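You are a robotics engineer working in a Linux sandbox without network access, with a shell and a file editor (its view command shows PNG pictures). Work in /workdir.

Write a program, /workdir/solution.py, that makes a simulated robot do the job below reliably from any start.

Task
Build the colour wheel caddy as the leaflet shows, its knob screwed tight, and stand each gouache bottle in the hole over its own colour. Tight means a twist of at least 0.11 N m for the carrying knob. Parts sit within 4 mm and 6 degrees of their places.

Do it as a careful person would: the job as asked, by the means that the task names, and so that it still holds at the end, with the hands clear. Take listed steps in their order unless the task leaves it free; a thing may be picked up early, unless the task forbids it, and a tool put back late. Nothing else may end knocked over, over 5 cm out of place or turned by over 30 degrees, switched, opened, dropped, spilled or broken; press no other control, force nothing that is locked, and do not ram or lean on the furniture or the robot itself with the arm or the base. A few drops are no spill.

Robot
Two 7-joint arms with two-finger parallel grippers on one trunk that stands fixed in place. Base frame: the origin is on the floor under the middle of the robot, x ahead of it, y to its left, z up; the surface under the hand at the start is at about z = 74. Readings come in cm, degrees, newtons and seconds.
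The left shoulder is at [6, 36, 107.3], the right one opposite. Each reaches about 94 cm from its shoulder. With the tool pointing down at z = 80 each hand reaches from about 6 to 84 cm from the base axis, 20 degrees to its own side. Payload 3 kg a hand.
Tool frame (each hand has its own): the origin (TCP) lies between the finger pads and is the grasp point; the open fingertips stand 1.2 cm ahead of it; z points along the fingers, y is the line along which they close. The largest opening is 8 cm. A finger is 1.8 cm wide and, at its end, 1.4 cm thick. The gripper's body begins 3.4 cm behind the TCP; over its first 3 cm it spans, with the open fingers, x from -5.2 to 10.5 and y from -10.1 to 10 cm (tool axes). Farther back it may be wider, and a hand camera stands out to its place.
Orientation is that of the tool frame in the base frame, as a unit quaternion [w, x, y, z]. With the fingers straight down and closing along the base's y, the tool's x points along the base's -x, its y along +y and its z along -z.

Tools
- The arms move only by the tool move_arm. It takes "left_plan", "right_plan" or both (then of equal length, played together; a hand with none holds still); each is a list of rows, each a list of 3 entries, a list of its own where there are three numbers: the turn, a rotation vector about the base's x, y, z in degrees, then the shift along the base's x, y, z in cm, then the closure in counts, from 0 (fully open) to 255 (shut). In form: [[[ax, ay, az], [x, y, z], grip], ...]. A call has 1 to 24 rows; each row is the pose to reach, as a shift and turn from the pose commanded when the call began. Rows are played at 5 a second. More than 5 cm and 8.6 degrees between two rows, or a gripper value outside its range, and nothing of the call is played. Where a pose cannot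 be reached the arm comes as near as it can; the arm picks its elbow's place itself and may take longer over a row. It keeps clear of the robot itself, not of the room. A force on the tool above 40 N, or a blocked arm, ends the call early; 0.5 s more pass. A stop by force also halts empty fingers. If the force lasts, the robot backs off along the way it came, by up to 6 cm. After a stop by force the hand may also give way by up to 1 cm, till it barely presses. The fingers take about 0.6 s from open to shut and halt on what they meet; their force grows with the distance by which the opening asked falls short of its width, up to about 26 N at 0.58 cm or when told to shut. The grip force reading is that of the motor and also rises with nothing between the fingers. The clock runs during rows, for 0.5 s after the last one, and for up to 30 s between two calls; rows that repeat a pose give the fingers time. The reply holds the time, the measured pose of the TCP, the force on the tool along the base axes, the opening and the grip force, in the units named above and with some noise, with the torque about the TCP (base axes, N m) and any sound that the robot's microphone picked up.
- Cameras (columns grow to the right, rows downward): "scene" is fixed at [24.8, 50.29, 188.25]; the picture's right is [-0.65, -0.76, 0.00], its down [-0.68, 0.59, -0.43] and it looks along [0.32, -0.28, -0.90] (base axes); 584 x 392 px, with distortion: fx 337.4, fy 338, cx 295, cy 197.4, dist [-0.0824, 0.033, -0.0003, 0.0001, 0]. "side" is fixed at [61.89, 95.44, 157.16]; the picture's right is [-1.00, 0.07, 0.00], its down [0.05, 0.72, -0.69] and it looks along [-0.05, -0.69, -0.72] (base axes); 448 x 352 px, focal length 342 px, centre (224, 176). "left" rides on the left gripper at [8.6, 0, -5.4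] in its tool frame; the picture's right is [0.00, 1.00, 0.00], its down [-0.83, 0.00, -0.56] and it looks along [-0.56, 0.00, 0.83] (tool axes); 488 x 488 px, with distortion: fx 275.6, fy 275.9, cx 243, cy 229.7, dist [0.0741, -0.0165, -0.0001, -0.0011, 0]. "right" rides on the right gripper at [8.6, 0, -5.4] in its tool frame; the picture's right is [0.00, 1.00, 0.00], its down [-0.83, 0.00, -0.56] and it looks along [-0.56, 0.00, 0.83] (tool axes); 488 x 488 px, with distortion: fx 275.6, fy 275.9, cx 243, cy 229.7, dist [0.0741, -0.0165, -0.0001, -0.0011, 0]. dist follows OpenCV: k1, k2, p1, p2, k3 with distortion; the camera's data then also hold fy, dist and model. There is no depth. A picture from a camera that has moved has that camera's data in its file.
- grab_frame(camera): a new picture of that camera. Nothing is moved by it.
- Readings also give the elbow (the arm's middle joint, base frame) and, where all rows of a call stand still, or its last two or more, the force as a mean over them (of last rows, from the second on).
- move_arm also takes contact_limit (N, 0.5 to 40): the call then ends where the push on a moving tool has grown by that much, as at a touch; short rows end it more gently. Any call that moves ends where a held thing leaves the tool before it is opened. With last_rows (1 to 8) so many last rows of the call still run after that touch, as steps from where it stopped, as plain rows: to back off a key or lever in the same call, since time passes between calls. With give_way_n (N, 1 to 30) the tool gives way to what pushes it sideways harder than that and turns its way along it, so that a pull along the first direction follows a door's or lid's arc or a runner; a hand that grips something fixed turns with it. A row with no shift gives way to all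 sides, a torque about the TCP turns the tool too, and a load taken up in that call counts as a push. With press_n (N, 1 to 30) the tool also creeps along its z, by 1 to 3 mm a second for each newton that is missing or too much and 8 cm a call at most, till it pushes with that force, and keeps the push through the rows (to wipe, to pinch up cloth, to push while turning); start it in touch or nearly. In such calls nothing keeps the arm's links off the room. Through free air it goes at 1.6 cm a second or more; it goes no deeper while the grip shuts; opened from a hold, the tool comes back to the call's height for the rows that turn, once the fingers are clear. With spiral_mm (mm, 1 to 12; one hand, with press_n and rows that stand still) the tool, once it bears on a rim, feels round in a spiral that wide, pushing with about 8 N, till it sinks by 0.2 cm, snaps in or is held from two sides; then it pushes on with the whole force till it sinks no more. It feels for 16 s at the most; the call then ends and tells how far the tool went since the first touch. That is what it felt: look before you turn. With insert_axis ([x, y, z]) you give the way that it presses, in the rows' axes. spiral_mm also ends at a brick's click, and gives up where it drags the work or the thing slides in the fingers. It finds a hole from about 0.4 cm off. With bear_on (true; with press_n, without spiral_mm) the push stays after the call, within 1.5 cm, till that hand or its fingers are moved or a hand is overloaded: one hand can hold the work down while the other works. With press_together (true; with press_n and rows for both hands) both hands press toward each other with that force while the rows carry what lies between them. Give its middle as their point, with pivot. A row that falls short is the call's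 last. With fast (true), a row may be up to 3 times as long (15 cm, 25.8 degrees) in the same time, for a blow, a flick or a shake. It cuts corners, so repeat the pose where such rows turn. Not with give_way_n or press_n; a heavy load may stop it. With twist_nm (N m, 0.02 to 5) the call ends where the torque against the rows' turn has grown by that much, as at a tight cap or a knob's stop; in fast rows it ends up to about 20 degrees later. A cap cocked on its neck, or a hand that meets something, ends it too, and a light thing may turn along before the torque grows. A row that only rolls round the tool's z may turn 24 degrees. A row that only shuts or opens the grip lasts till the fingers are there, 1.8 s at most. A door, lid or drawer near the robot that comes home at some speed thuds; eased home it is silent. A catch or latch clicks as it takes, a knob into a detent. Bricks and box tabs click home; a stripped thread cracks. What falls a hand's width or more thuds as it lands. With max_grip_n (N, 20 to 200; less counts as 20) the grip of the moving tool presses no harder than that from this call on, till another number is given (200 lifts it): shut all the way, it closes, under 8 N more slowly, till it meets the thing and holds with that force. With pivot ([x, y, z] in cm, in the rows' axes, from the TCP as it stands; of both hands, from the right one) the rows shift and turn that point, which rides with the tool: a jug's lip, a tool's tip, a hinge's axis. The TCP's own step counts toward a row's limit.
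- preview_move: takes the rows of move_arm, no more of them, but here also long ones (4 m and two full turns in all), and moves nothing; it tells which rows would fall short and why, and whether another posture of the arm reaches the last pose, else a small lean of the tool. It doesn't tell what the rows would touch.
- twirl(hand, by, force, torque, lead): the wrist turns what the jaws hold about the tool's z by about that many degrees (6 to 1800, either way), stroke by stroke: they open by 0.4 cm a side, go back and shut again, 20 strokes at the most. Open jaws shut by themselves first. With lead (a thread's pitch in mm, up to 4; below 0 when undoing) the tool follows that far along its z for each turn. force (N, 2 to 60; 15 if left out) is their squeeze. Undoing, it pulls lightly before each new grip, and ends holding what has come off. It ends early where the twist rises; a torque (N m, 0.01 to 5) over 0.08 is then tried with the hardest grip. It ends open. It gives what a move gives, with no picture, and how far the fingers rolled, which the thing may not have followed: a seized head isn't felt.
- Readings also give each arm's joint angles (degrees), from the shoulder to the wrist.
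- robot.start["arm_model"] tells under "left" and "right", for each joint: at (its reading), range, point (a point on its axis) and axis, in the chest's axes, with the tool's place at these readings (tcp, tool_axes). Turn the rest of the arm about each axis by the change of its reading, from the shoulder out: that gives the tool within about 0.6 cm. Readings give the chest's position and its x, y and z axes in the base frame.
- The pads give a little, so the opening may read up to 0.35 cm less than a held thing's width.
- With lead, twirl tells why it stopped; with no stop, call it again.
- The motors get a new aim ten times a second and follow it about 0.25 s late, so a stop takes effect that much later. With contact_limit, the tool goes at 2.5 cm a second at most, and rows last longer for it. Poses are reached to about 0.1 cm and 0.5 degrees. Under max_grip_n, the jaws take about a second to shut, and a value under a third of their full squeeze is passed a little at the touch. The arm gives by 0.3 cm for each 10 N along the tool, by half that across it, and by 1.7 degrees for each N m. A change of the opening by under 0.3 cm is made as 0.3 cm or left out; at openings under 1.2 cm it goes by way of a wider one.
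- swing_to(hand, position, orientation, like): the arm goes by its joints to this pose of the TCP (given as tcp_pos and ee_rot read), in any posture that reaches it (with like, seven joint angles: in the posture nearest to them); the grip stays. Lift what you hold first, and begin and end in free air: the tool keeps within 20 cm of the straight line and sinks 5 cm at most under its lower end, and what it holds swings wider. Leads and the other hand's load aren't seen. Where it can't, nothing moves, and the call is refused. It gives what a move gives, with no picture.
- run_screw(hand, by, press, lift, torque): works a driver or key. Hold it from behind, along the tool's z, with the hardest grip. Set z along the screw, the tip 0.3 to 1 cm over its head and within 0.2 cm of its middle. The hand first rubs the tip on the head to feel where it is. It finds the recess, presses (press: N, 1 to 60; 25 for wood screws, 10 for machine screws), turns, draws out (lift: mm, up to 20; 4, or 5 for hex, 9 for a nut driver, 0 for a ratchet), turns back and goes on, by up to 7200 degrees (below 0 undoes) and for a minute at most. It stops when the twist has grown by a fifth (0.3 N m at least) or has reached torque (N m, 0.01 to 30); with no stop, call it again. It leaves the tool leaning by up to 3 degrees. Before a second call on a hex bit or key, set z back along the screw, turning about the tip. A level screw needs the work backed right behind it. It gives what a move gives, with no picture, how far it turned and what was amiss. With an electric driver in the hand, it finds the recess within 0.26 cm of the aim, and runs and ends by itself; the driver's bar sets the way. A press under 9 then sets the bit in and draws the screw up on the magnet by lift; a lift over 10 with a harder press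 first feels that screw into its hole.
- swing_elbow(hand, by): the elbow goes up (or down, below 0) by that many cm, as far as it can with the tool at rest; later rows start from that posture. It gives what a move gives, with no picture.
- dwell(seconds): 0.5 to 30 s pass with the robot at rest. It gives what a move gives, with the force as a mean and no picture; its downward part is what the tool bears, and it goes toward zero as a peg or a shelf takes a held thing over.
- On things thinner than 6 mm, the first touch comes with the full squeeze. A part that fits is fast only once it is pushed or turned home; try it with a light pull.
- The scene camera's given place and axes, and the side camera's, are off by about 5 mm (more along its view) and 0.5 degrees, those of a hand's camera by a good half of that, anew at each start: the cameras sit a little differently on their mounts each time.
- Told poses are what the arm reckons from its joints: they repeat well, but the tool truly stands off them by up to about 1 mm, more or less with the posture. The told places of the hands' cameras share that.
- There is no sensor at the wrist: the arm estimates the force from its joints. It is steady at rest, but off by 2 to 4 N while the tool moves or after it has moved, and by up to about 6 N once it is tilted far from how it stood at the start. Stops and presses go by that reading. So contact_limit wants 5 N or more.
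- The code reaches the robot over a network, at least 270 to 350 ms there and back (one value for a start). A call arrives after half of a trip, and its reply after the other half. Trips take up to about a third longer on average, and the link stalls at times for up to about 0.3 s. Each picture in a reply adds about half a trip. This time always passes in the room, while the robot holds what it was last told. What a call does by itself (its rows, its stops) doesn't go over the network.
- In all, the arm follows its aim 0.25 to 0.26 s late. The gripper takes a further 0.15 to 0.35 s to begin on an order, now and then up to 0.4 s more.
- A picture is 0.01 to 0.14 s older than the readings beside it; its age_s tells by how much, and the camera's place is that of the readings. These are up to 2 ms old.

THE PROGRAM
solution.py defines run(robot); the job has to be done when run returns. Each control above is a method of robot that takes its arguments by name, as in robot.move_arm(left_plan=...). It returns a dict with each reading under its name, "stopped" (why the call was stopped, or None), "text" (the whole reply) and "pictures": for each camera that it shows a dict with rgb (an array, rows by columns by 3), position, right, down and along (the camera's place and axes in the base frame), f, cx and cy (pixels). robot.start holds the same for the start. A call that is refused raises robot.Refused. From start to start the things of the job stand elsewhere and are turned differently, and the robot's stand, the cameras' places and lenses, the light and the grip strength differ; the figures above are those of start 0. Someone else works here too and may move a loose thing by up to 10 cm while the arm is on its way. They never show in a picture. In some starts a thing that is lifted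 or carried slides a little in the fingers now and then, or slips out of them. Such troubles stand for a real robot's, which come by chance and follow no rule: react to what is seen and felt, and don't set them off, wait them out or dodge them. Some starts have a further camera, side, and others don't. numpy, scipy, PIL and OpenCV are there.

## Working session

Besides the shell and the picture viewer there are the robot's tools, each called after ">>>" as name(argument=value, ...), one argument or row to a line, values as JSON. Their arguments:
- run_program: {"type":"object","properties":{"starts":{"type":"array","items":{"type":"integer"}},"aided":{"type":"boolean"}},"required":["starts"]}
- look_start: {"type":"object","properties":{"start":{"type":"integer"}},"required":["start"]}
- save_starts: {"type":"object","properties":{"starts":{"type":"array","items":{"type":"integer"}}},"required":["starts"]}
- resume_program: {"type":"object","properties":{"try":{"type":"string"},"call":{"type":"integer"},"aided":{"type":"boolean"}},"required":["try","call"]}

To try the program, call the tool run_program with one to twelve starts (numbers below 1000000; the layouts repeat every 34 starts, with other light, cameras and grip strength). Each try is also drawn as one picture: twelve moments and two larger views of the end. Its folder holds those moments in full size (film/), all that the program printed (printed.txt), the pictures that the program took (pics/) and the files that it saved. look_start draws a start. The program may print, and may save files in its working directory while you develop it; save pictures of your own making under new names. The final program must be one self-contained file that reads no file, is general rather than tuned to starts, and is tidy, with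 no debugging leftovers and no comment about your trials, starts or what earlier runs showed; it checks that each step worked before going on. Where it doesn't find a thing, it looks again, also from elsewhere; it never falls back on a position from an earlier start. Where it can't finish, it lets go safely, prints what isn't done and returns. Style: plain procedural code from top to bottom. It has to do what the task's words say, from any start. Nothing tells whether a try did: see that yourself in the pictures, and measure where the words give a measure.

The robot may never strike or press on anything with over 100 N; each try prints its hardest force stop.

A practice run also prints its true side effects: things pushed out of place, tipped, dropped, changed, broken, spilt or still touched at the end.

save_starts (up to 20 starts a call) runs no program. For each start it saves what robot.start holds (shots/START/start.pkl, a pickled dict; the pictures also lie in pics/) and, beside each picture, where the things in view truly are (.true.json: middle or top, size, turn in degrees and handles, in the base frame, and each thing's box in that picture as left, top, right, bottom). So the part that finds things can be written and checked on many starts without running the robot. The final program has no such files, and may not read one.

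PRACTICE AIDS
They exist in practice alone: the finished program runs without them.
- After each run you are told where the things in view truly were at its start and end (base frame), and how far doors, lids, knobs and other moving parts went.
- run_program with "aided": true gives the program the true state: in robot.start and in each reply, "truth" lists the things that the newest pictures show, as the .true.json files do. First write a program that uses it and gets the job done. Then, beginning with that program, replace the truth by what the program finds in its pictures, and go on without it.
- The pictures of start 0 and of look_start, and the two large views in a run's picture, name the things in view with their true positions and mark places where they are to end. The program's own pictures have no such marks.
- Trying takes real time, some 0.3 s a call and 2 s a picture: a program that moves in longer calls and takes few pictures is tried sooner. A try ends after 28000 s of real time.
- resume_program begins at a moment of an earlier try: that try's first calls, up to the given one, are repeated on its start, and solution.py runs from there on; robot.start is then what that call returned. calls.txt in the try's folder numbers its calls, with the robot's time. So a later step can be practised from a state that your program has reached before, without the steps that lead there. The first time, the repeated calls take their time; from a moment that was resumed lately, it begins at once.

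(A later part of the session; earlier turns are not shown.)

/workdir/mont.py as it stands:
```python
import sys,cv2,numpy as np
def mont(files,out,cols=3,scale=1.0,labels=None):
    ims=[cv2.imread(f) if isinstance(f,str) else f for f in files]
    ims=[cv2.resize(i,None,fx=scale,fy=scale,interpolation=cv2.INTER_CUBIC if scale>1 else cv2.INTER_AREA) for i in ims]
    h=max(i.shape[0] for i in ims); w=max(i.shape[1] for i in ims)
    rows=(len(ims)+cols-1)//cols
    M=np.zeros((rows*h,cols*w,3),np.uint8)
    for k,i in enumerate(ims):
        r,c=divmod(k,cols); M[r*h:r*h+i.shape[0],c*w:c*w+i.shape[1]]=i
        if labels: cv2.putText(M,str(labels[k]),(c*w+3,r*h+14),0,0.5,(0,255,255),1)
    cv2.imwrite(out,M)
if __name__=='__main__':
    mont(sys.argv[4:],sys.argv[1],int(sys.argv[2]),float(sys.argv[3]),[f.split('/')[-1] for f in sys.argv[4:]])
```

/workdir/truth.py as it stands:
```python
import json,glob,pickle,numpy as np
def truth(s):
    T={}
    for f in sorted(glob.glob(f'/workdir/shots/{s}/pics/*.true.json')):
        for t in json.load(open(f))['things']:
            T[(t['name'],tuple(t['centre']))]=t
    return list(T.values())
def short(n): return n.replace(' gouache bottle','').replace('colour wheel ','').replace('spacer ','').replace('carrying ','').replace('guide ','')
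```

```bash
cd /workdir; sed -n 1,330p src/f_handle*
```

```text
# ---------------------------------------------------------------- choosing a grip

def is_upright(thing):
    return tilt(thing) < 28


def grip_width(kind, height):
    radius = [r for a, b, r in STACK[kind] if a <= height][-1]
    return 2 * radius * state["scale"]


def grips(thing):
    """Ways to hold a thing, as (height on its axis, lean of the tool, how far the TCP stays back, slack)."""
    kind = thing["kind"]
    if kind == "plate":
        return [(1.25 + abs(lean) / 70, lean, 0, 1.6) for lean in (0, 8, -8, 15, -15)]
    if kind == "knob" and is_upright(thing):
        return [(KNOB_GRIP, 0, 0, slack) for slack in (1.8, 0.9)]
    if is_upright(thing):
        heights = {"pillar": (4.2, 4.5), "bottle": (9.0, 9.55)}[kind]
        leans = (0, 10, -10, 20, -20, 30, -30, 42, -42) + (52, -52, 62, -62) * (kind == "bottle")
        return [(h, lean, 0, slack) for h in heights for lean in leans for slack in (1.8, 0.9)]
    if kind == "pillar":
        return [(h, side * lean, polar(1, lean) @ [0.9, 1.08, 0] + 0.22 - 0.75 * state["scale"], slack)
                for h in (2.8, 4.1, 4.6) for side in (1, -1) for slack in (2.0, 0.9) for lean in (44, 48, 55, 65, 69, 75, 90)]
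    heights = (2.4, 5.1) if kind == "knob" else (1.3, 2.6) if thing.get("covered") else (1.3, 2.6, 5.9, 8.8)
    return [(h, side * lean, back, slack) for h in heights for side in (1, -1) for lean in (40, 52, 68, 75, 90, 105, 120, 132, 160)
            for back, slack in ((0.1, 2.0), (0.1, 0.9), (0.48, 2.0), (0.48, 0.9), (0.48, SNUG), (0.66, SNUG))]


def holds_on(thing):
    """Pairs of a grip and a spin about the thing's axis."""
    spins = np.arange(0, 360, 15) if abs(tilt(thing) - 90) > 20 else np.add.outer([0, 180], [0, 7, -7, 13, -13, 20, -20, 30, -30]).ravel()
    return [(grip, spin) for grip in grips(thing) for spin in spins]


def tool_poses(thing, holds):
    height, lean, back, _ = np.array([grip for grip, _ in holds], float).T
    spin, none = np.array([spin for _, spin in holds], float), np.zeros(len(holds))
    R = turn(np.c_[none, none, spin]) @ turn(np.c_[none, lean, none]) @ TOOL_DOWN
    P = state["scale"] * height[:, None] * UP - back[:, None] * unit(flat(R[:, :, 2]))
    return thing["c"] + P @ thing["R"].T, thing["R"] @ R


def hold_costs(hand, thing, holds, things, rise=0):
    P, R = tool_poses(thing, holds)
    widths = np.array([grip_width(thing["kind"], grip[0]) + grip[3] for grip, _ in holds])
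    cost = np.full(len(holds), np.inf)
    sensible = (R[:, 2, 2] < -0.2) & (np.abs(R[:, 2, 1]) < 0.55)
    for width in np.unique(widths[sensible]):
        k = sensible & (widths == width)
        cost[k] = pose_costs(hand, P[k], R[k], width, things, rise)
    for place, axes in thing.get("tried", ()):
        cost += 4 * np.exp(-(norm(P - middle(thing) - place) / 2) ** 2 - ((R - axes) ** 2).sum((1, 2)) / 0.2)
    blind = on_grid(state["cloth"], placed(P, R, np.outer([0.5, 0.8, 1.1], CAMERA_AT))).max(1) > state["desk"] + 1.5
    return cost + 6 * np.abs(R[:, 2, 1]) + (2 if is_upright(thing) else 6) * blind


def levelled(thing):
    """The same lying thing with its own y level."""
    axis = thing["R"][:, 2]
    if thing["kind"] == "plate" or abs(axis[2]) > 0.99:
        return thing
    return dict(thing, R=turn([0, 0, heading(axis)]) @ turn([0, tilt(thing), 0]))


def end_for_end(thing):
    return dict(thing, c=point_on(thing, [0, 0, length(thing["kind"])]), R=thing["R"] @ turn([0, 180, 0]))


def grip_cost(kind, grip, upright):
    height, lean, back, slack = grip
    off_middle = abs(height - 0.55 * length(kind)) * abs(np.sin(np.radians(lean)))
    slant = 0.02 * abs(lean) if upright else 0.01 * abs(abs(lean) - 90)
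    shallow = 0.5 * back + 3 * (back > 0.6 and kind != "pillar") + 0.5 * (height > length(kind) - 0.5)
    return 0.25 * off_middle + slant + shallow + 0.8 * (slack < 1) + 0.8 * (slack == SNUG)


def choose_grip(thing, goals, ignored, limit):
    """The best hand and hold that can both take a thing and bring it to one of the goals, or None."""
    rest = others(thing, *ignored)
    strays = solids_of([t for t in rest if "slot" not in t and t["kind"] != "base"])
    goals = [goal for goal in goals if solid_distance(rim_points(goal), strays).min() > 0]
    period = 90 if thing["kind"] == "plate" else 15
    holds, best = holds_on(thing), None
    senses = [thing, end_for_end(thing)] if thing["kind"] == "pillar" and not is_upright(thing) else [thing]
    for hand, sense in [(h, levelled(s)) for h in HANDS for s in senses]:
        if norm(flat(thing["c"] - shoulder(hand))) > 100:
            continue
        taking = hold_costs(hand, sense, holds, rest, 8) + [grip_cost(thing["kind"], grip, is_upright(thing)) for grip, _ in holds]
        options = {}
        for k in np.argsort(taking)[:np.isfinite(taking).sum()]:
            options.setdefault((holds[k][0][:3], holds[k][1] % period if period == 90 else 0), k)
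        for goal in goals if options else []:
            leaving = [((*grip, RELEASE_SLACK), spin + more) for grip, spin in options for more in range(0, 360, period)]
            placing = hold_costs(hand, goal, leaving, rest, 14 if "slot" in goal else 8).reshape(len(options), -1).min(1)
            total = taking[list(options.values())] + placing + 0.4 * (norm(pose(hand)[0] - park_place(hand)) < 2)
            if total.min() < (best["cost"] if best else limit):
                best = dict(cost=total.min(), hand=hand, hold=holds[list(options.values())[total.argmin()]], sense=sense, goal=goal)
    return best


def free_spots(thing):
    """Level places near the robot where a hand can set a thing down and take it again."""
    wider = 5.5 * (thing["kind"] == "plate")
    points = np.array([[x, y, 0.0] for x in np.arange(38, 57 + 3 * wider, 2) for y in np.arange(-30, 31 + 4 * wider, 2)])
    around = points[:, None] + np.r_[polar(6 + 0.8 * wider, np.arange(12) * 30.0), [[0, 0, 0]]]
    points[:, 2] = ground(points)
    level = (desk_floor(around) == points[:, 2:]).all(1) & (holder_distance(points) > 3 + 1.4 * wider)
    level &= on_grid(state["cloth"], around).max(1) < state["desk"] + 0.5
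    room = np.min([cylinder_distance(points + UP, *solid[:4]) for solid in solids_of(others(thing))], axis=0) - wider
    merit = np.where(level, np.minimum(room, 12.5) - 0.08 * norm(points[:, :2] - [46, 0]), -9)
    merit[norm(flat(points - middle(thing))) < 3] -= 3
    spots = []
    for k in np.argsort(-merit):
        if len(spots) < 3 and room[k] > 5.5 and merit[k] > 0 and all(norm(points[k] - s) > 9 for s in spots):
            spots.append(points[k])
    return spots


def stood_at(kind, spot):
    return make(kind, spot - state["scale"] * STACK[kind][0][0] * UP)


def laid_at(kind, spot, yaw, dip=0):
    """A thing that lies at a spot or, with its top end dipped, is about to."""
    thing = lying(kind, spot, yaw, 9 * (kind == "knob") - dip)
    return dict(thing, c=thing["c"] + (spot[2] - rim_points(thing)[:, 2].min()) * UP)


def plan_for(thing, ignored=(), slots=(), limit=np.inf):
    """The next move for a thing: into one of the slots if it can go there, else to stand or lie in the open."""
    kind, moves, upright = thing["kind"], thing.get("moves", 0), is_upright(thing)
    plans = [choose_grip(thing, [seat(slot) for slot in slots], ignored, limit)] if slots and (upright or kind in ("plate", "pillar")) else []

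    def cheapest():
        return min((p for p in plans if p), key=lambda p: p["cost"], default=None)

    def consider(goals, detour):
        if not cheapest() or cheapest()["cost"] > detour + 1.5:
            plan = choose_grip(thing, goals, ignored, limit)
            plans.append(plan and dict(plan, cost=plan["cost"] + detour))

    spots = free_spots(thing) if moves < 6 else []
    consider([stood_at(kind, spot) for spot in spots], 4 + 4 * moves * upright)
    if kind != "plate" and not upright:
        consider([laid_at(kind, spot, yaw, 25 * (tilt(thing) > 135)) for spot in spots[:1] for yaw in (0, 180)], 8 + 4 * moves)
    return cheapest()


# ---------------------------------------------------------------- taking and carrying

def check_surroundings(thing, views):
    """Follow the loose things next to one that is about to be taken."""
    for other in list(state["loose"]):
        old = middle(other)
        if other is not thing and not other.get("faint") and norm(old - middle(thing)) < 20 and in_sight(other, views):
            if not follow(other, views) or norm(middle(other) - old) > 1:
                other["faint"], state["doubt"] = True, old
                raise RuntimeError(f"a {other['kind']} nearby may have moved")


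def take(thing, plan):
    hand, hold = plan["hand"], plan["hold"]
    thing.update(c=plan["sense"]["c"], R=plan["sense"]["R"])
    width = grip_width(thing["kind"], hold[0][0])
    by_cloth = on_grid(state["cloth"], point_on(thing, hold[0][0] * UP) + polar(4.5, np.arange(12) * 30.0)).max() > state["desk"] + 0.1
    wide = width + (SNUG if by_cloth and not is_upright(thing) else hold[0][3])
    points, room = hand_points(wide)

    def aim(above=0.0):
        P, R = (a[0] for a in tool_poses(thing, [hold]))
        tips, way = P + points[room < 0.2] @ R.T, UP - R[2, 1] * R[:, 1]
        return P + (above + max((support(tips) + 0.2 - tips[:, 2]).max(), 0)) * way / way[2], R

    def sight(slack):
        views.append(look(hand))
        gone = refine(thing, views[-1:], others(thing), slack)["score"] < 0.4 * thing["score"] * (len(views) > 1)
        there = not gone and follow(thing, views, slack) or len(views) > 1 and thing.get("covered")
        if not there or norm(aim()[0] - planned) > 1.2:
            raise RuntimeError(f"the {thing['kind']} is not where it was")

    (planned, R), views = aim(), []
    thing["tried"] = [*thing.get("tried", ()), (planned - middle(thing), R)]
    over = max(rim_points(thing)[:, 2].max() + 2.2 - planned[2], 2.5)
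    make_way_for(hand)
    widen(hand)
    travel(hand, aim(over)[0] + 6 * UP, R)
    sight(0.8)
    check_surroundings(thing, views)
    state["grip"][hand] = int(255 * (1 - wide / 8))
    free_move(hand, *aim(over), 1.6)
    sight(0.4)
    stopped = move(hand, *aim(), step=0.6, ease=2, contact_limit=9)
    if pose(hand)[0][2] - aim()[0][2] > 0.45:
        move(hand, *aim(over))
        raise RuntimeError(f"the fingers met something by the {thing['kind']} ({stopped})")
    views.append(look(hand))
    again = refine(thing, views, others(thing), 0.25)
    note("at grip", middle(again) - middle(thing), "%.2f" % again["score"], truth_error(again), "tcp err", pose(hand)[0] - aim()[0])  #D
    thing.update(laid_flat(again if again["score"] > 0.35 else thing))
    shut(hand)
    if not -0.45 < opening(hand) - width < 0.35:
        set_opening(hand, max(wide, opening(hand) + RELEASE_SLACK))
        move(hand, *aim(over))
        raise RuntimeError(f"the grip on the {thing['kind']} missed")
    held = in_tool(thing, views[-1]["P"], views[-1]["R"])
    square = turn_onto(held["R"][:, 2], held["R"][:, 2] * [1, 0, 1])
    gripped = point_on(held, hold[0][0] * UP)
    state["held"] = dict(held, c=gripped * [1, 0, 1] + square @ (held["c"] - gripped), R=square @ held["R"], width=opening(hand),
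                         hand=hand, tried=[], asides=0, home=make(thing["kind"], thing["c"], thing["R"]))
    forget(thing)
    view = look(hand)
    state["as seen"] = fit_in_hand(fit_in_hand(state["held"], view), view), view


def lift(hand):
    """Raise what was taken; a lying bottle is first drawn out from under the cloth."""
    P, R = pose(hand)
    thing = in_room(state["held"], P, R)
    under = on_grid(state["cloth"], point_on(thing, np.arange(3, 11)[:, None] * UP)).max() > state["desk"] + 1.5
    if thing["kind"] == "bottle" and not is_upright(thing) and under:
        points = np.r_[hand_points(opening(hand))[0], rim_points(state["held"])]
        ways = [P + 1.2 * UP + np.linspace(0, 1, 9)[:, None] * (rise * UP - far * unit(flat(thing["R"][:, 2])))
                for far, rise in ((8, 1), (8, 4), (6, 1), (6, 4), (4, 1), (4, 4), (2, 3))]
        for way in ways:
            if solid_distance(placed(way, np.tile(R, (9, 1, 1)), points), solids_of([t for t in all_things() if tilt(t) < 60])).min() > 0.6:
                free_move(hand, way[0], R, 0.6)
                free_move(hand, way[-1], R, 1)
                break
    free_move(hand, pose(hand)[0] + 2 * UP, R, 1)
    free_move(hand, pose(hand)[0] + 4 * UP, R, 2)


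def fit_in_hand(seed, view, slack=1.0, reaches=(8, 5, 3, 2, 2)):
    return fit(seed, [dict(view, P=np.zeros(3), R=np.eye(3))], slack * np.array([0.25, 0.15, 0.25]), slack * np.array([1, 3, 1]), reaches)


def sameness(thing, view, old_view):
    """How alike two pictures are within the outline of a thing in the hand, up to 1."""
    mask = np.zeros(view["image"].shape[:2], np.uint8)
    for a, b, r in STACK[thing["kind"]][thing["kind"] == "plate":]:
        rims = point_on(thing, np.concatenate([circle([0, 0, z], r, 16)[0] for z in (a, b)]))
        cv2.fillConvexPoly(mask, cv2.convexHull(project(view, view["P"] + rims @ view["R"].T).astype(np.int32)), 1)
    mask = cv2.erode(mask * (open_part(view) > 0), np.ones((9, 9))) > 0
    shades = [np.log(10 + v["image"]) for v in (view, old_view)]
    new, old = ((cv2.GaussianBlur(s, (0, 0), 1.2) - cv2.GaussianBlur(s, (0, 0), 2.4))[mask].ravel() for s in shades)
    return new @ old / (norm(new) * norm(old) + 1e-9)


def skin(thing, view):
    """The colours of points all over a thing in the hand, and which of them show."""
    stack, thing = STACK[thing["kind"]][thing["kind"] == "plate":], in_room(thing, view["P"], view["R"])
    rings = [(z, r) for a, b, r in stack for z in np.arange(a + 0.1, b, 0.2)]
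    rings += [(z, share * r) for a, b, r in stack for z in (a, b) for share in (0.3, 0.5, 0.7, 0.85)]
    local = np.concatenate([circle([0, 0, z], r, 24)[0] for z, r in rings])
    points, eye = point_on(thing, local), (camera(view)[0] - thing["c"]) @ thing["R"] / state["scale"]
    return np.log(10 + sample(view["image"], project(view, points))), faces(thing["kind"], local, eye) & sees(view, points)


def skin_match(old, new):
    """At about how many points two skins show the same colour."""
    change = (new[0] - old[0])[new[1] & old[1]]
    return np.exp(-4 * norm(change - np.median(change, axis=0)) ** 2).sum() if len(change) else 0.0


def check_hold(hand):
    """Take a picture, and follow the held thing if it has slid in the fingers since the last one."""
    held, (before, old_view), view = state["held"], state["as seen"], look(hand)

    def change(found):
        return norm(rim_points(found) - rim_points(before)).max()

    def gain(found):
        return fit_in_hand(found, view, 0.01, [2])["score"] - fit_in_hand(found, old_view, 0.01, [2])["score"]

    def match(found):
        return skin_match(skin(before, old_view), skin(found, view))

    def better(found, slides, sides, swings):
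        axis = before["R"][:, 2]
        fits = [fit_in_hand(dict(before, c=R @ (before["c"] + slide * axis + side * np.cross(axis, [0, 1, 0])), R=R @ before["R"]), view)
                for slide in slides for side in sides for R in turn(np.outer(swings, [0, 1, 0]))]
        fits = [fit_in_hand(t, view) for t in fits if t["score"] > 0.9 * found["score"] and gain(t) > enough]
        fits = [t for t in fits if t["score"] > max(1.12 * found["score"], 0.5) and match(t) > 0.8 * match(found)]
        return max(fits, key=lambda t: t["score"] * match(t), default=found)

    note("hold", held["kind"], "same %.2f" % sameness(before, view, old_view), truth_error(in_room(held, view["P"], view["R"])))  #D
    if sameness(before, view, old_view) > 0.65:
        state["as seen"] = before, view
        return view
    enough = max(0.6 + 2 * gain(before), 0.1)
    found = better(fit_in_hand(fit_in_hand(before, view), view), np.arange(-2.4, 2.5, 0.4), [0], [0])
    if change(found) > 0.35 or found["score"] < 0.8 * before["score"]:
        found = better(found, np.arange(-2.1, 2.2, 0.7), [0, -0.5, 0.5], [0, -8, 8, -18, 18, -30, 30, -44, 44, -58, 58])
    note("hold", held["kind"], "SLID" * int(gain(found) > enough), "%.2f" % change(found), middle(found) - middle(before), "turn", turn_vector(found["R"] @ before["R"].T), "score %.2f/%.2f gain %.2f/%.2f" % (found["score"], before["score"], gain(found), gain(before)), truth_error(in_room(held, view["P"], view["R"])))  #D
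    if gain(found) > enough:
        dump("hold", (view, held, before, found, old_view))  #D
        spin = found["R"] @ before["R"].T
        state["held"], state["as seen"] = dict(held, c=found["c"] + spin @ (held["c"] - before["c"]), R=spin @ held["R"]), (found, view)
    return view


def tool_for(hand, goal, R):
    """The tool pose nearest to the axes R that brings the held thing to a goal."""
    held = state["held"]
    R = turn_onto(R @ held["R"][:, 2], goal["R"][:, 2]) @ R
    if held["kind"] == "plate":
        R = turn([0, 0, wrap(heading(goal["R"][:, 0]) - heading(R @ held["R"][:, 0]), 90)]) @ R
    P = goal["c"] - R @ held["c"]
    if not np.isfinite(pose_costs(hand, P[None] + 0.3 * UP, R[None], opening(hand), all_things(), leeway=0.3)[0]):
        raise RuntimeError(f"the {goal['kind']} has shifted too far in the fingers")
    return P, R


def release_costs(hand, goal):
    """The costs, places and axes of the tool poses that bring the held thing to a goal."""
    held = state["held"]
    R = np.array([goal["R"] @ turn([0, 0, spin]) @ held["R"].T for spin in range(0, 360, 90 if held["kind"] == "plate" else 5)])
    P = goal["c"] - R @ held["c"]
    cost = pose_costs(hand, P + 0.1 * UP, R, held["width"] + RELEASE_SLACK - 0.1, all_things(), 14 if "slot" in goal else 8)
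    return cost + 6 * np.abs(R[:, 2, 1]), P, R


def choose_release(hand, goal):
    cost, P, R = release_costs(hand, goal)
    if not np.isfinite(cost.min()):
        raise RuntimeError(f"no way to set the {goal['kind']} down as it is held")
    note("release cost %.2f" % cost.min())  #D
```

```bash
cd /workdir; sed -n 331,700p src/f_handle*
```

```text
    return P[cost.argmin()], R[cost.argmin()]


def let_go(hand, rise):
    state["held"] = None
    set_opening(hand, opening(hand) + 0.1 + RELEASE_SLACK)
    free_move(hand, pose(hand)[0] + 2.5 * UP, None, 0.9)
    free_move(hand, pose(hand)[0] + (rise - 2.5) * UP)


def press_down(hand, P, R):
    """Lower the tool toward a pose and a little past it, until what it holds bears on something."""
    for _ in range(5):
        before = pose(hand)[0][2]
        target = flat(P) + max(P[2] - 0.7, before - 2.6) * UP
        move(hand, target, R, 0.11, contact_limit=6)
        if before - pose(hand)[0][2] < 0.08:
            break
    return pose(hand)[0][2] - P[2]


def set_down(hand, goal):
    """Stand or lay the held thing on the desk."""
    P, R = choose_release(hand, goal)
    travel(hand, P + 5 * UP, R)
    for height in (3, 0.7):
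        check_hold(hand)
        P, R = tool_for(hand, goal, R)
        move(hand, P + height * UP, R, 0.4, contact_limit=7)
    press_down(hand, P, R)
    note("touch down", pose(hand)[0] - P)  #D
    held = state["held"]
    thing = dict(held, c=goal["c"], R=goal["R"], moves=held.get("moves", 0) + 1, covered=False, faint=False, cramped=False, inspected=False)
    state["loose"].append(thing)
    let_go(hand, 7)
    follow(thing, [look(hand)], 0.8)


def rolling_poses(thing, way):
    """Tool poses that set the fingers' sides behind a lying thing, and how far under its top they reach."""
    centre = point_on(thing, {"pillar": 2.8, "bottle": 3.4, "knob": 3.6}[thing["kind"]] * UP)
    behind, pitch, spin = (a.ravel() for a in np.meshgrid(np.arange(0, 3.3, 0.4), np.arange(-50, 51, 10), [0, 180]))
    R = np.array([tool_axes(heading(way) + s, p) for p, s in zip(pitch, spin)])
    P = centre - behind[:, None] * way + 6 * UP
    points, room = hand_points(ROLLING_WIDTH)
    for _ in range(70):
        tips = placed(P - 0.1 * UP, R, points[room < 0.2])
        P[:, 2] -= 0.1 * (np.minimum(solid_distance(tips, solids_of([thing])), tips[..., 2] - support(tips) - 0.3).min(1) > 0.1)
    return P, R, rim_points(thing)[:, 2].max() - tips[..., 2].min(1)


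def rolling_plan(thing, ignored=()):
    """A way to roll a lying thing toward free room or toward the robot, or None."""
    if thing["kind"] == "plate" or not 60 < tilt(thing) < 120 or thing.get("rolls", 0) > 7:
        return None
    thing.update(levelled(thing))
    rest, best = others(thing, *ignored), dict(cost=np.inf)
    axis = point_on(thing, np.linspace(0, length(thing["kind"]), 5)[:, None] * UP)
    for way in (thing["R"][:, 1], -thing["R"][:, 1]):
        path = axis + np.arange(9)[:, None, None] * way
        gaps = np.minimum(solid_distance(path, solids_of(rest)), leaflet_distance(path)).min(1)
        steps = ground(path[:, :, None] + np.outer([-3.4, 3.4], way)).max((1, 2)) > ground(path).max(1)
        reach = np.min([norm(flat(path[:, 2] - shoulder(h))) for h in HANDS], axis=0)
        cloth = np.maximum(on_grid(state["cloth"], path[:, :, None] + np.outer([-4.2, 4.2], way)) - state["desk"], 0).max(2).min(1)
        merit = 2 * np.minimum(gaps, 4.5) - np.maximum(reach - 80, 0) - 3 * steps - 0.5 * cloth ** 2 - 0.1 * np.arange(9)
        merit[np.minimum.accumulate(gaps) < min(gaps[0], 2) - 0.1] = -np.inf
        far = merit.argmax()
        P, R, bite = rolling_poses(thing, way)
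        shifts = np.where(bite > 0.8, far + 0.3, min(2 * far, 4))[:, None] * way
        for hand in HANDS * bool(far):
            cost = sum(pose_costs(hand, P + k * shifts, R, ROLLING_WIDTH, rest, 5) for k in (0, 0.5, 1)) / 3 - 4 * np.minimum(bite, 1.6) - merit[far]
            cost[bite < -0.35] = np.inf
            if cost.min() < best["cost"]:
                best = dict(cost=cost.min(), hand=hand, P=P[cost.argmin()], R=R[cost.argmin()], shift=shifts[cost.argmin()], bite=bite[cost.argmin()])
    return best if np.isfinite(best["cost"]) else None


def roll_aside(thing, plan):
    note("PLAN roll aside", thing["kind"], thing.get("paint"), middle(thing), {k: v for k, v in plan.items() if k != "R"}, plan["R"][:, 2])  #D
    hand, P, R, on_top = plan["hand"], plan["P"], plan["R"], plan["bite"] < 0.8
    make_way_for(hand)
    travel(hand, P + 4 * UP, R)
    set_opening(hand, ROLLING_WIDTH)
    move(hand, P + UP, R, 0.5, contact_limit=6)
    move(hand, P - 0.6 * on_top * UP, R, 0.1, contact_limit=6)
    if on_top:
        move(hand, pose(hand)[0] - 0.3 * UP, R, 0.1)
    move(hand, pose(hand)[0] + plan["shift"], R, 0.15, contact_limit=18)
    free_move(hand, pose(hand)[0] + 5 * UP, R, 1)
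    thing.update(c=thing["c"] + flat(pose(hand)[0] - P) / (1 + on_top), inspected=False, rolls=thing.get("rolls", 0) + 1)


def put_aside(hand):
    """Get the held thing safely onto the desk, in a plainer way each time that fails."""
    held = state["held"]
    held["asides"] += 1
    spots = free_spots(in_room(held, *pose(hand)))
    on_desk = abs(held["home"]["c"][2] - state["desk"]) < 1.5
    goals = [held["home"]] * bool(tilt(held["home"]) < 5 and on_desk) + [stood_at(held["kind"], spot) for spot in spots]
    goals += [laid_at(held["kind"], spot, yaw) for spot in spots for yaw in (0, 180) if held["kind"] != "plate"]
    for goal in goals[held["asides"] - 1:] * (held["asides"] < 3):
        if np.isfinite(release_costs(hand, goal)[0].min()):
            return set_down(hand, goal)
    P, R = pose(hand)
    for spot in spots[:held["asides"] < 4]:
        thing = in_room(held, P, R)
        travel(hand, P + spot - flat(middle(thing)) + (9 - rim_points(thing)[:, 2].min()) * UP, R)
    lower_and_let_go(hand)


def lower_and_let_go(hand):
    move(hand, flat(pose(hand)[0]) + state["desk"] * UP, step=0.4, contact_limit=6)
    let_go(hand, 7)


# ---------------------------------------------------------------- fitting the parts

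def aim_for(hand, slot, R):
    """The tool pose that seats the held part, measured anew in one picture."""
    view = check_hold(hand)
    if not measure_caddy([view], [in_room(state["held"], view["P"], view["R"])]):
        raise RuntimeError("the caddy is not where it was")
    goal = seat(slot)
    if slot in HUE:
        hole = point_on(state["plate"], polar(BOTTLE_RING, 45 * list(HUE).index(slot)))
        goal["c"] = goal["c"] + 0.5 * flat(hole - goal["c"])
    return tool_for(hand, goal, R)


def feel_in(hand, P, R, depth, doubt):
    """Lower the held part to a tool pose; where it meets a rim, try the likeliest place that is still untried."""
    places = 0.1 * patch(-3, 3.1, -3, 3.1)
    odds = 1 / (1 + (norm(places) / doubt) ** 2) ** 2
    target = P
    for _ in range(9):
        short = press_down(hand, target, R)
        note("feel", target - P, "at", pose(hand)[0] - P, "tool", flat(pose(hand)[0] - P) @ unit(np.c_[np.cross(R[:, 1], UP), R[:, 1]].T).T, state["reading"][hand + "_wrist_force"])  #D
        if short < depth:
            return True
        odds *= ramp(norm(places - flat(pose(hand)[0] - P)), 0.2 * doubt, 0.9 * doubt) + 0.05
        odds *= 0.4 + 0.6 * ramp(norm(places - flat(target - P)), 0, 0.08)
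        target = P + places[odds.argmax()]
        for height in (0.6, 0.3):
            move(hand, target + (short + height) * UP, R, 0.3)
    return False


def roll(hand, angle, step, **options):
    """Turn the tool clockwise on the spot; tells how far it went."""
    count, before = int(np.ceil(abs(angle) / step)), heading(pose(hand)[1][:, 0])
    rows = [[[0, 0, -angle * k / count], [0, 0, 0], state["grip"][hand]] for k in range(1, count + 1)]
    stopped = rows and command("move_arm", **{hand + "_plan": rows}, **options)["stopped"]
    return (before - heading(pose(hand)[1][:, 0]) + 20) % 360 - 20 if stopped else angle


def wrist_room(hand, way):
    """How far the wrist can still turn clockwise (1) or back (-1), in whole facets of the knob."""
    model = state["arms"][hand]
    way *= np.sign(np.dot(model["axis"][6], model["tool_axes"][2]))
    room = way * (model["range"][6][int(way > 0)] - state["reading"][hand + "_joint angles"][6])
    return np.clip(45 * ((room - 10) // 45), 0, 270)


def screw_stroke(hand):
    """Turn the gripped knob on, pressing so that the base cannot turn along; true once it is tight, as two slow turns confirm."""
    stroke = wrist_room(hand, 1)
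    turned = roll(hand, stroke, 11.25, press_n=10, twist_nm=KNOB_TWIST)
    tight = bool(turned < stroke - 18) and all(roll(hand, more, 2, press_n=14, twist_nm=KNOB_TWIST) < 0.8 * more for more in (20, 10))
    note("stroke", stroke, turned, tight, brief("knob", "base"))  #D
    state["screwing"] = hand, heading(pose(hand)[1][:, 1]) - heading(state["base"]["R"][:, 1])
    return tight


def grip_knob(wind_back):
    """Take the knob on the caddy by the same facets as before; tells with which hand."""
    hand, width = state["screwing"][0], grip_width("knob", KNOB_GRIP)

    def grip_pose():
        yaw = heading(state["base"]["R"][:, 0]) + state["screwing"][1]
        now = heading(pose(hand)[1][:, 1]) - 90
        return point_on(seat("knob"), (KNOB_GRIP + 0.2) * UP), tool_axes(now + wrap(yaw - now, 45))

    make_way_for(hand)
    if norm(flat(pose(hand)[0] - grip_pose()[0])) > 1:
        travel(hand, grip_pose()[0] + 6 * UP, tool_axes(heading(state["base"]["c"] - shoulder(hand))))
    set_opening(hand, width + 1.3)
    roll(hand, -wrist_room(hand, -1) * wind_back, 22.5)
    if not measure_caddy([look(hand)]):
        raise RuntimeError("the caddy is not where it was")
    P, R = grip_pose()
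    for rise in (0.3, 0):
        free_move(hand, P + rise * UP, R, 1)
    shut(hand)
    if opening(hand) < width - 0.8:
        state["built"].remove("knob")
        let_go(hand, 6)
        raise RuntimeError("the knob is not on the caddy")
    return hand


def tighten():
    """Screw the knob down stroke by stroke."""
    for _ in range(12):
        hand = grip_knob(True)
        state["tight"] = screw_stroke(hand)
        if state["tight"]:
            break
    let_go(hand, 6)
    if not state["tight"]:
        raise RuntimeError("the knob is not tight yet")


def grip_rod(shift):
    """Take the base by the top of its rod, in a way that also serves after a shift; tells with which hand."""
    R = np.array([tool_axes(yaw, pitch) for yaw in range(0, 360, 15) for pitch in (0, 15, -15)])
    P = np.tile(point_on(state["base"], ROD_GRIP * UP), (len(R), 1))
    costs = {h: pose_costs(h, P, R, 2.4, all_things(), 7) + pose_costs(h, P + shift, R, 2.4, state["loose"], 7) for h in HANDS}
    hand = min(HANDS, key=lambda h: costs[h].min())
    if not np.isfinite(costs[hand].min()):
        raise RuntimeError("there is no way to take the base")
    R = R[costs[hand].argmin()]
    make_way_for(hand)
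    travel(hand, P[0] + 6 * UP, R)
    set_opening(hand, 2.4)
    if not measure_caddy([look(hand)]):
        raise RuntimeError("the caddy is not where it was")
    for rise in (1.5, 0):
        move(hand, point_on(state["base"], (ROD_GRIP + rise) * UP), R, 0.6, contact_limit=9)
    shut(hand)
    if opening(hand) < 0.25:
        let_go(hand, 6)
        raise RuntimeError("the grip on the base's rod missed")
    return hand


def easier_place():
    """The nearest free place on the board where a hand gets at all of the caddy's holes and at what lies cramped beside it."""
    here, radius = state["base"]["c"], 11.4 * state["scale"]
    places = here + 5 * patch(-2, 2.1, -2, 2.1)
    ways = here + np.linspace(0.2, 1, 5)[:, None, None] * (places - here) - UP
    solids = solids_of([t for t in state["loose"] if not t.get("cramped")])
    free = solid_distance(ways[:, :, None] + polar(radius, np.arange(36) * 10.0), solids).min((0, 2)) > 1.2
    free &= (np.ptp(ground(places[:, None] + polar(radius, np.arange(8) * 45.0)), axis=1) == 0) & (holder_distance(places) > radius + 0.5)
    too_far = np.min([norm(flat(places - shoulder(h))) for h in HANDS], axis=0) - EASY_REACH
    faults = [too_far + 1, 16 - leaflet_distance(places)] + [15 - norm(flat(places - middle(t))) for t in state["loose"] if t.get("cramped")]
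    cost = norm(places - here) + 3 * np.maximum(np.max(faults, axis=0), 0)
    return places[np.where(free | (norm(places - here) < 0.1), cost, np.inf).argmin()]


def carry_caddy(place):
    """Raise the caddy just off the board by its knob or rod, and set it down at a place nearby."""
    state["carries"] += 1
    hand = grip_knob(False) if state["tight"] else grip_rod(flat(place - state["base"]["c"]))
    state.setdefault("caddy home", state["base"]["c"])
    (P, R), shift = pose(hand), flat(place - state["base"]["c"])
    for target, step in ((P + 0.7 * UP, 0.25), (P + shift + 0.7 * UP, 0.6)):
        if move(hand, target, R, step):
            break
    move(hand, flat(pose(hand)[0]) + P[2] * UP, R, 0.15, contact_limit=20)
    state["base"] = dict(state["base"], c=state["base"]["c"] + flat(pose(hand)[0] - P))
    note("carried", shift, pose(hand)[0] - P)  #D
    let_go(hand, 6)
    check_caddy()


def put_in(hand, slot):
    """Bring the held part over its place in the caddy, lower it home and let go while it bears there."""
    rim, depth = {"pillar": (PEG, 0.3), "plate": (length("base") - PILLAR_BODY, 0.3), "knob": (1.2, 0.92 * state["scale"]),
                  "bottle": (POCKET_DEPTH + PILLAR_BODY + PLATE_THICK, 0.3)}[kind_of(slot)]
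    rim *= state["scale"]
    P, R = choose_release(hand, seat(slot))
    travel(hand, P + (rim + 4) * UP, R)
    for doubt in (0.1, 0.15):
        P, R = aim_for(hand, slot, R)
        for height in (2.2, 1.2):
            move(hand, P + (rim + height) * UP, R, 0.3 * height, contact_limit=8)
        P, R = aim_for(hand, slot, R)
        for height in (0.75, 0.4):
            move(hand, P + (rim + height) * UP, R, 0.25, contact_limit=8)
        if feel_in(hand, P, R, depth, doubt):
            break
        move(hand, flat(pose(hand)[0]) + (P[2] + rim + 3) * UP, R, 0.5)
    else:
        raise RuntimeError(f"the {kind_of(slot)} does not go in")
    if slot == "knob":
        screw_stroke(hand)
    state["built"].append(slot)
    let_go(hand, 6)
    views = [look(hand)]
    free_move(hand, pose(hand)[0] + 6 * UP)
    views.append(look(hand))
    measure_caddy(views)
    if not check_seat(slot, views):
        raise RuntimeError(f"the {kind_of(slot)} does not sit in its place")
```

```bash
cd /workdir; cat src/g_run*; cat lg.py; cat off.py; cat t22.py
```

```text
# ---------------------------------------------------------------- the job

def inspect(thing):
    """Look closely at a thing that lies or is in doubt; false if it is not there."""
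    views = look_at(middle(thing), 3, height=22)
    dump("inspect", (views, thing))  #D
    if views and not (follow(thing, views) and (thing["kind"] != "pillar" or thing["score"] > 0.45)):
        if thing["kind"] == "pillar":
            state["no pillar"].append(middle(thing))
        forget(thing)
        take_stock(views)
        return False
    for other in state["loose"]:
        if other is not thing and norm(middle(other) - middle(thing)) < 12 and len(in_sight(other, views)) > 1:
            follow(other, views)
    if thing["kind"] == "bottle":
        beside = on_grid(state["cloth"], point_on(thing, 7 * UP) + polar(3.5, np.arange(8) * 45.0)).max() > state["desk"] + 1
        thing["covered"] = beside or mean_likeness(side_colours(thing, views, others(thing), 5.5, 7), thing["paint"]) < 0.6
    thing["inspected"] = True
    return True


def blockers(thing, planner):
    """The fewest things that have to go before a planner finds a plan for a thing; pillars come out again for what lies between them."""
    free = PILLARS * bool(on_base(thing) and "plate" not in state["built"])
    near = [t for t in others(thing) if t["kind"] in RIMS and ("slot" not in t or t["slot"] in free) and norm(middle(t) - middle(thing)) < 32]
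    near.sort(key=lambda t: ("slot" not in t, -norm(middle(t) - middle(thing))))
    if not planner(thing, near):
        return []
    for other in list(near):
        fewer = [t for t in near if t is not other]
        if fewer and planner(thing, fewer):
            near = fewer
    return near


def cut_off():
    """The bottles that the filled caddy would make much harder to reach."""
    def ease(thing, things):
        return min(hold_costs(hand, levelled(thing), holds_on(thing), things, 8).min() for hand in HANDS)

    filled = [state["base"]] + [seat(slot) for slot in SLOTS]
    near = [t for t in loose("bottle") if not t.get("moves") and norm(t["c"] - state["base"]["c"]) < 35]
    return [t for t in near if ease(t, filled) > ease(t, caddy()) + 2.5]


def choices(*groups):
    """Things with a planner to try on each: the wanted ones, those in their way, rolling, and last the awkward grips."""
    for wanted in groups:
        easy = [(thing, partial(plan_for, slots=slots, limit=AWKWARD)) for thing, slots in wanted]
        yield from easy
        for thing, planner in easy:
            for other in blockers(thing, planner):
                yield other, partial(plan_for, limit=AWKWARD)
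        yield from ((thing, rolling_plan) for thing, _ in wanted if thing.get("rolls", 0) < 2)
        for thing, slots in wanted:
            for planner in (partial(plan_for, slots=slots), rolling_plan):
                yield thing, planner
                for other in blockers(thing, planner):
                    yield other, plan_for
                    yield from ((t, plan_for) for t in blockers(other, plan_for))
                    yield other, rolling_plan


def advance(slots):
    """Make one move, or take one look, that brings one of the slots nearer to being filled."""
    kind = kind_of(slots[0])
    things = sorted(loose(kind), key=lambda t: (
        len(t.get("tried", ())) // 2, not on_base(t), not t.get("moves"), is_upright(t) == (kind == "pillar"), t["score"] < 0.6))
    wanted = [(t, [t["paint"]] if kind == "bottle" else slots) for t in things if kind != "bottle" or t["paint"] in slots]
    early = cut_off() if kind == "knob" else stray_plates() or [t for t in things if kind == "pillar" and on_base(t)]
    for thing, planner in choices([(t, slots * (t["kind"] == "pillar" and len(early) == 1)) for t in early], wanted):
        if not thing.get("inspected") and (tilt(thing) > 8 or thing["score"] < 0.6) and not inspect(thing):
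            return
        plan = planner(thing)
        if plan:
            return carry_out(thing, plan) if "goal" in plan else roll_aside(thing, plan)
    for thing, _ in wanted:
        if not (thing.get("cramped") or on_base(thing)) and norm(middle(thing) - state["base"]["c"]) < 14:
            return thing.update(cramped=True)
    for thing in loose(kind) * (kind == "pillar"):
        state["no pillar"].append(middle(thing))
        forget(thing)
    if not lacking(kind):
        raise RuntimeError(f"there is no way to bring the {kind} to its place")
    search()


def carry_out(thing, plan):
    hand, goal = plan["hand"], plan["goal"]
    note("PLAN", thing["kind"], thing.get("paint"), middle(thing), "tilt %.0f" % tilt(thing), hand, plan["hold"], "cost %.1f" % plan["cost"], goal.get("slot"), goal["c"], tilt(goal).round())  #D
    if "slot" in thing:
        state["built"].remove(thing.pop("slot"))
        state["loose"].append(thing)
    state["doubt"] = middle(thing)
    take(thing, plan)
    state["doubt"], state["fallen"] = None, None
    lift(hand)
    check_hold(hand)
    if "slot" in goal:
        put_in(hand, goal["slot"])
    else:
        set_down(hand, goal)


def recover():
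    """After a mishap: free the hand, then see anew how the caddy and the things around the mishap are."""
    hand = max(HANDS, key=lambda h: norm(pose(h)[0] - park_place(h)))
    if state["held"]:
        put_aside(hand)
    place = pose(hand)[0] if state["doubt"] is None else state["doubt"]
    state["held"], state["doubt"] = None, None
    views = look_at(flat(place) + state["desk"] * UP, 4, height=31)
    find_lacking(views, [])
    views += check_caddy()
    take_stock(views, dropped=True)
    dump("recover", views)  #D


def build():
    """Work through the leaflet's steps, going back to any part that turns out not to sit."""
    mishaps, ready, troubled, checked = 0, False, False, 0
    ready = bool(RESUME)  #D
    for _ in range(140):
        if checkpoint(state["built"][-1:]):  #D
            return  #D
        done = next((k for k, step in enumerate(STEPS) if not set(step) <= set(state["built"])), len(STEPS))
        try:
            if not ready:
                set_up()
                ready = True
            elif troubled:
                recover()
                troubled = False
            elif done > 2 and not state["tight"]:
                tighten()
            elif done in (0, 3, 4) and state["carries"] < 4 and norm(easier_place() - state["base"]["c"]) > 1.5:
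                carry_caddy(easier_place())
            elif done == len(STEPS) and norm(state.get("caddy home", state["base"]["c"]) - state["base"]["c"]) > 3.2:
                carry_caddy(state["caddy home"])
            elif done in (1, len(STEPS)) and checked != done:
                check_caddy()
                checked = done
            elif done == len(STEPS):
                return
            else:
                checked = 0 if stray_plates() else min(checked, done)
                advance([slot for slot in STEPS[done] if slot not in state["built"]])
        except (RuntimeError, state["robot"].Refused) as mishap:
            note("MISHAP", mishap, "at call", DBG["n"], loud=1)  #D
            print("Mishap:", mishap)  #F
            mishaps, troubled = mishaps + (1 if ready else 8), ready
        if mishaps > MISHAP_LIMIT or state["surveys"] > 8:
            return


def finish():
    """Let go of anything that is still held, and take both hands clear."""
    for hand in sorted(HANDS, key=lambda h: -norm(pose(h)[0] - park_place(h))):
        try:
            if state["held"] and state["held"]["hand"] == hand:
                lower_and_let_go(hand)
            park(hand)
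        except (RuntimeError, state["robot"].Refused) as mishap:
            print("Mishap:", mishap)


def run(robot):
    state.update(robot=robot, reading=robot.start, held=None, fallen=None, doubt=None, built=[], tight=False, surveys=0, carries=0,
                 cloth=np.zeros(GRID.shape[:2], np.float32), grip={h: 0 for h in HANDS})
    state["no pillar"] = []
    state["tints"] = {}  #D
    if resume(robot):  #D
        return build(), finish(), report()  #D
    state.update(arms=robot.start["arm_model"], chest=np.array(robot.start["chest position"]))
    build()
    finish()
    missing = [slot for slot in SLOTS if slot not in state["built"]]
    missing += ["the knob's tightening"] * (not state["tight"])
    print("Not done: " + ", ".join(missing) if missing else "The caddy is built and filled.")
    report()  #D
import sys,re
# lg.py run from to [all]
run,a,b=sys.argv[1],int(sys.argv[2]),int(sys.argv[3]); allv=len(sys.argv)>4
for l in open(f'/workdir/runs/{run}/log.txt'):
    try: n=int(l[:5])
    except: print(l.rstrip()[:200]); continue
    if not a<=n<=b: continue
    w=l[19:]
    if not allv and re.search(r'^ ?(look|swing_to|travel|move_arm \{\}|release cost|stock)',w.strip()) and 'STOP' not in l and 'heard' not in l: continue
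    l=re.sub(r'(STOP )?stopped in row (\d+) \((\w+) hand\): the force on the tool changed by as much as was asked; the commanded pose now lies on the row.s line, as far along as the tool got',r'TOUCH\2',l)
    l=re.sub(r' t *[\d.]+ r *\d+','',l,count=1); l=re.sub(r'\[ +','[',re.sub(r' +',' ',l))
    print(l.rstrip()[:230])
import glob,pickle,sys,time
import numpy as np, cv2
from mont import mont
from truth import short
np.set_printoptions(precision=2,suppress=True,linewidth=170)
for f in sorted(glob.glob('/workdir/src/*.py')): exec(compile(open(f).read(),f,'exec'))
exec(open('/workdir/dbg.py').read())
def note(*a,**k):
    if LOUD[0]: print(*a)
LOUD=[0]
def dump(*a): pass
def fresh():
    state.clear(); state.update(scale=0.97,eye={h:np.zeros(6) for h in HANDS},calibrated={h:False for h in HANDS})
def old(s):
    D=pickle.load(open(f'/workdir/runs/008_start{s}/views.pkl','rb')); fresh()
    return {k:make_view(v,v['hand'],v['width']) for k,v in D['V'].items()},D['truth']
def bgr(v): return np.clip(v['image'],0,255).astype(np.uint8)[:,:,::-1].copy()
def overlay(things,v,z=2,solids=(),crop=None):
    im=cv2.resize(bgr(v),None,fx=z,fy=z,interpolation=cv2.INTER_CUBIC); U=[]
    for t in things:
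        p,_=visible_outline(t,v,solids)
        for u in project(v,point_on(t,p)): cv2.circle(im,tuple(np.round(u*z+(z-1)/2).astype(int)),1,(255,0,255),-1)
    if crop:
        u=(project(v,middle(things[0]))*z).astype(int); im=cv2.copyMakeBorder(im,crop,crop,crop,crop,0); u=np.clip(u,0,488*z); im=im[u[1]:u[1]+2*crop,u[0]:u[0]+2*crop]
    return im
def tget(T,n): return [t for t in T if n in t['name']]
def oldcal(s):
    V,T=old(s); c=pickle.load(open('/workdir/cal.pkl','rb'))[s]
    state.update(eye=c['eye'],scale=c['scale'],calibrated={h:True for h in HANDS}); return V,T,c['base']
def rect(v,t,w=3,lo=-1,hi=11,res=50):
    a=t['R'][:,2]; n=unit(np.cross(a,camera(v)[0]-middle(t))); s=state['scale']
    Z,X=np.meshgrid(np.arange(hi*res,lo*res,-1)/res,np.arange(-w*res,w*res)/res,indexing='ij')
    im=np.clip(sample(v['image'],project(v,t['c']+s*(Z[...,None]*a+X[...,None]*n)),cv2.INTER_CUBIC),0,255).astype(np.uint8)[:,:,::-1].copy()
    for z in range(lo,hi+1):
        y=int((hi-z)*res); cv2.line(im,(0,y),(25,y),(0,255,255),1); cv2.line(im,(2*w*res-25,y),(2*w*res,y),(0,255,255),1); cv2.putText(im,str(z),(27,y+4),0,.4,(0,255,255))
    for x in np.arange(-w,w,.5): cv2.line(im,(int((x+w)*res),0),(int((x+w)*res),12),(0,255,255),1)
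    return im
def axes_for(a): return turn_onto(UP,unit(a)) if angle_between(a,UP)<179 else turn([180,0,0])
def start_state():
    state.update(desk=74.0,white={h:np.array([215.,195,170]) for h in HANDS})
def boot(V):
    start_state(); vs=[v for k,v in V.items() if k!='up']
    b=find_base(vs)
    for h in HANDS: b=calibrate(h,[v for v in vs if v['hand']==h],b,h=='left')
    state['desk']=b['c'][2]-2.2*state['scale']-.6
    vs=[v for k,v in V.items() if k[0] in 'LR']
    find_furniture(vs); return vs,b
def err(t,T):
    c=[x for x in T if t['kind'] in x['name']]; m=middle(t)+(.5*UP if t['kind']=='plate' else 0)
    x=min(c,key=lambda x:norm(m-x['centre'])); e=m-x['centre']
    return '%s e%s tilt %.0f/%d sc %.2f'%(short(x['name']),e,tilt(t),x['tilt'],t['score']) if norm(e)<2 else 'FALSE %s tilt %.0f sc %.2f'%(m,tilt(t),t['score'])
def allthings(s):
    V,T=old(s); vs,b=boot(V); th=[b]; th+=find_plate(vs,th); th+=find_standing_bottles(vs,th)
    for t in tget(T,'bottle'):
        if t['tilt']>5: th+=find_lying_bottle(vs,th,t['name'].split()[0])
    th+=find_knob(vs,th); th+=find_pillars(vs,th)[:4]
    return V,T,vs,th

def big(v):
    if isinstance(v,dict) and 'image' in v: return dict(v,image=np.float32(v['image']))
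    return type(v)(big(x) for x in v) if isinstance(v,(list,tuple)) else v
def load(p):
    d,st,T=pickle.load(open('/workdir/runs/'+p,'rb')); state.clear(); state.update(st,cloth=np.zeros(GRID.shape[:2],np.float32)); DBG['truth']=T; return big(d)
def save(ims,c=4):
    while len(ims)%c: ims=ims+[0*ims[0]]
    cv2.imwrite('/workdir/v/m.png',np.vstack([np.hstack(ims[i:i+c]) for i in range(0,len(ims),c)]))
def ck(p):
    st,n=pickle.load(open('/workdir/runs/'+p,'rb')); state.clear(); state.update(st,cloth=np.float32(st['cloth']))
import json,os,re
def views_of(run,a,b):
    looks=[]; w={'left':8,'right':8}
    for l in open(f'/workdir/runs/{run}/log.txt'):
        for m in re.finditer(r' ([lr]) \[[^]]*\] F \[[^]]*\] w ([0-9.]+)',l): w[{'l':'left','r':'right'}[m.group(1)]]=float(m.group(2))
        if ' look ' in l: looks.append((int(l[:5]),l.split()[-1],w[l.split()[-1]]))
    pics=sorted(glob.glob(f'/workdir/runs/{run}/pics/*.png'),key=lambda f:int(os.path.basename(f).split('_')[0]))[-len(looks):]
    return [make_view(dict(json.load(open(p[:-3]+'json')),rgb=cv2.imread(p)[:,:,::-1]),h,w) for (n,h,w),p in zip(looks,pics) if a<=n<=b]
def plan_img(V,z):
    return np.clip(fuse(V,z,lambda i,v:i),0,255).astype(np.uint8)[:,:,::-1].copy()
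from off import *
import off
def carry_out(thing,plan): print('PLAN',thing['kind'],thing.get('slot'),middle(thing),tilt(thing).round(),plan['hand'],plan['hold'],'%.1f'%plan['cost'],plan['goal'].get('slot'),plan['goal']['c'],tilt(plan['goal']).round())
def roll_aside(thing,plan): print('ROLL',thing['kind'],middle(thing),plan['shift'],plan['cost'])
off.carry_out=carry_out; off.roll_aside=roll_aside; off.inspect=lambda t:True; off.search=lambda:print('search')
for c in sys.argv[1:]:
    ck(c); t0=time.time()
    done=next(k for k,s in enumerate(STEPS) if not set(s)<=set(state['built']))
    advance([s for s in STEPS[done] if s not in state['built']]); print('%.0f s'%(time.time()-t0))
```

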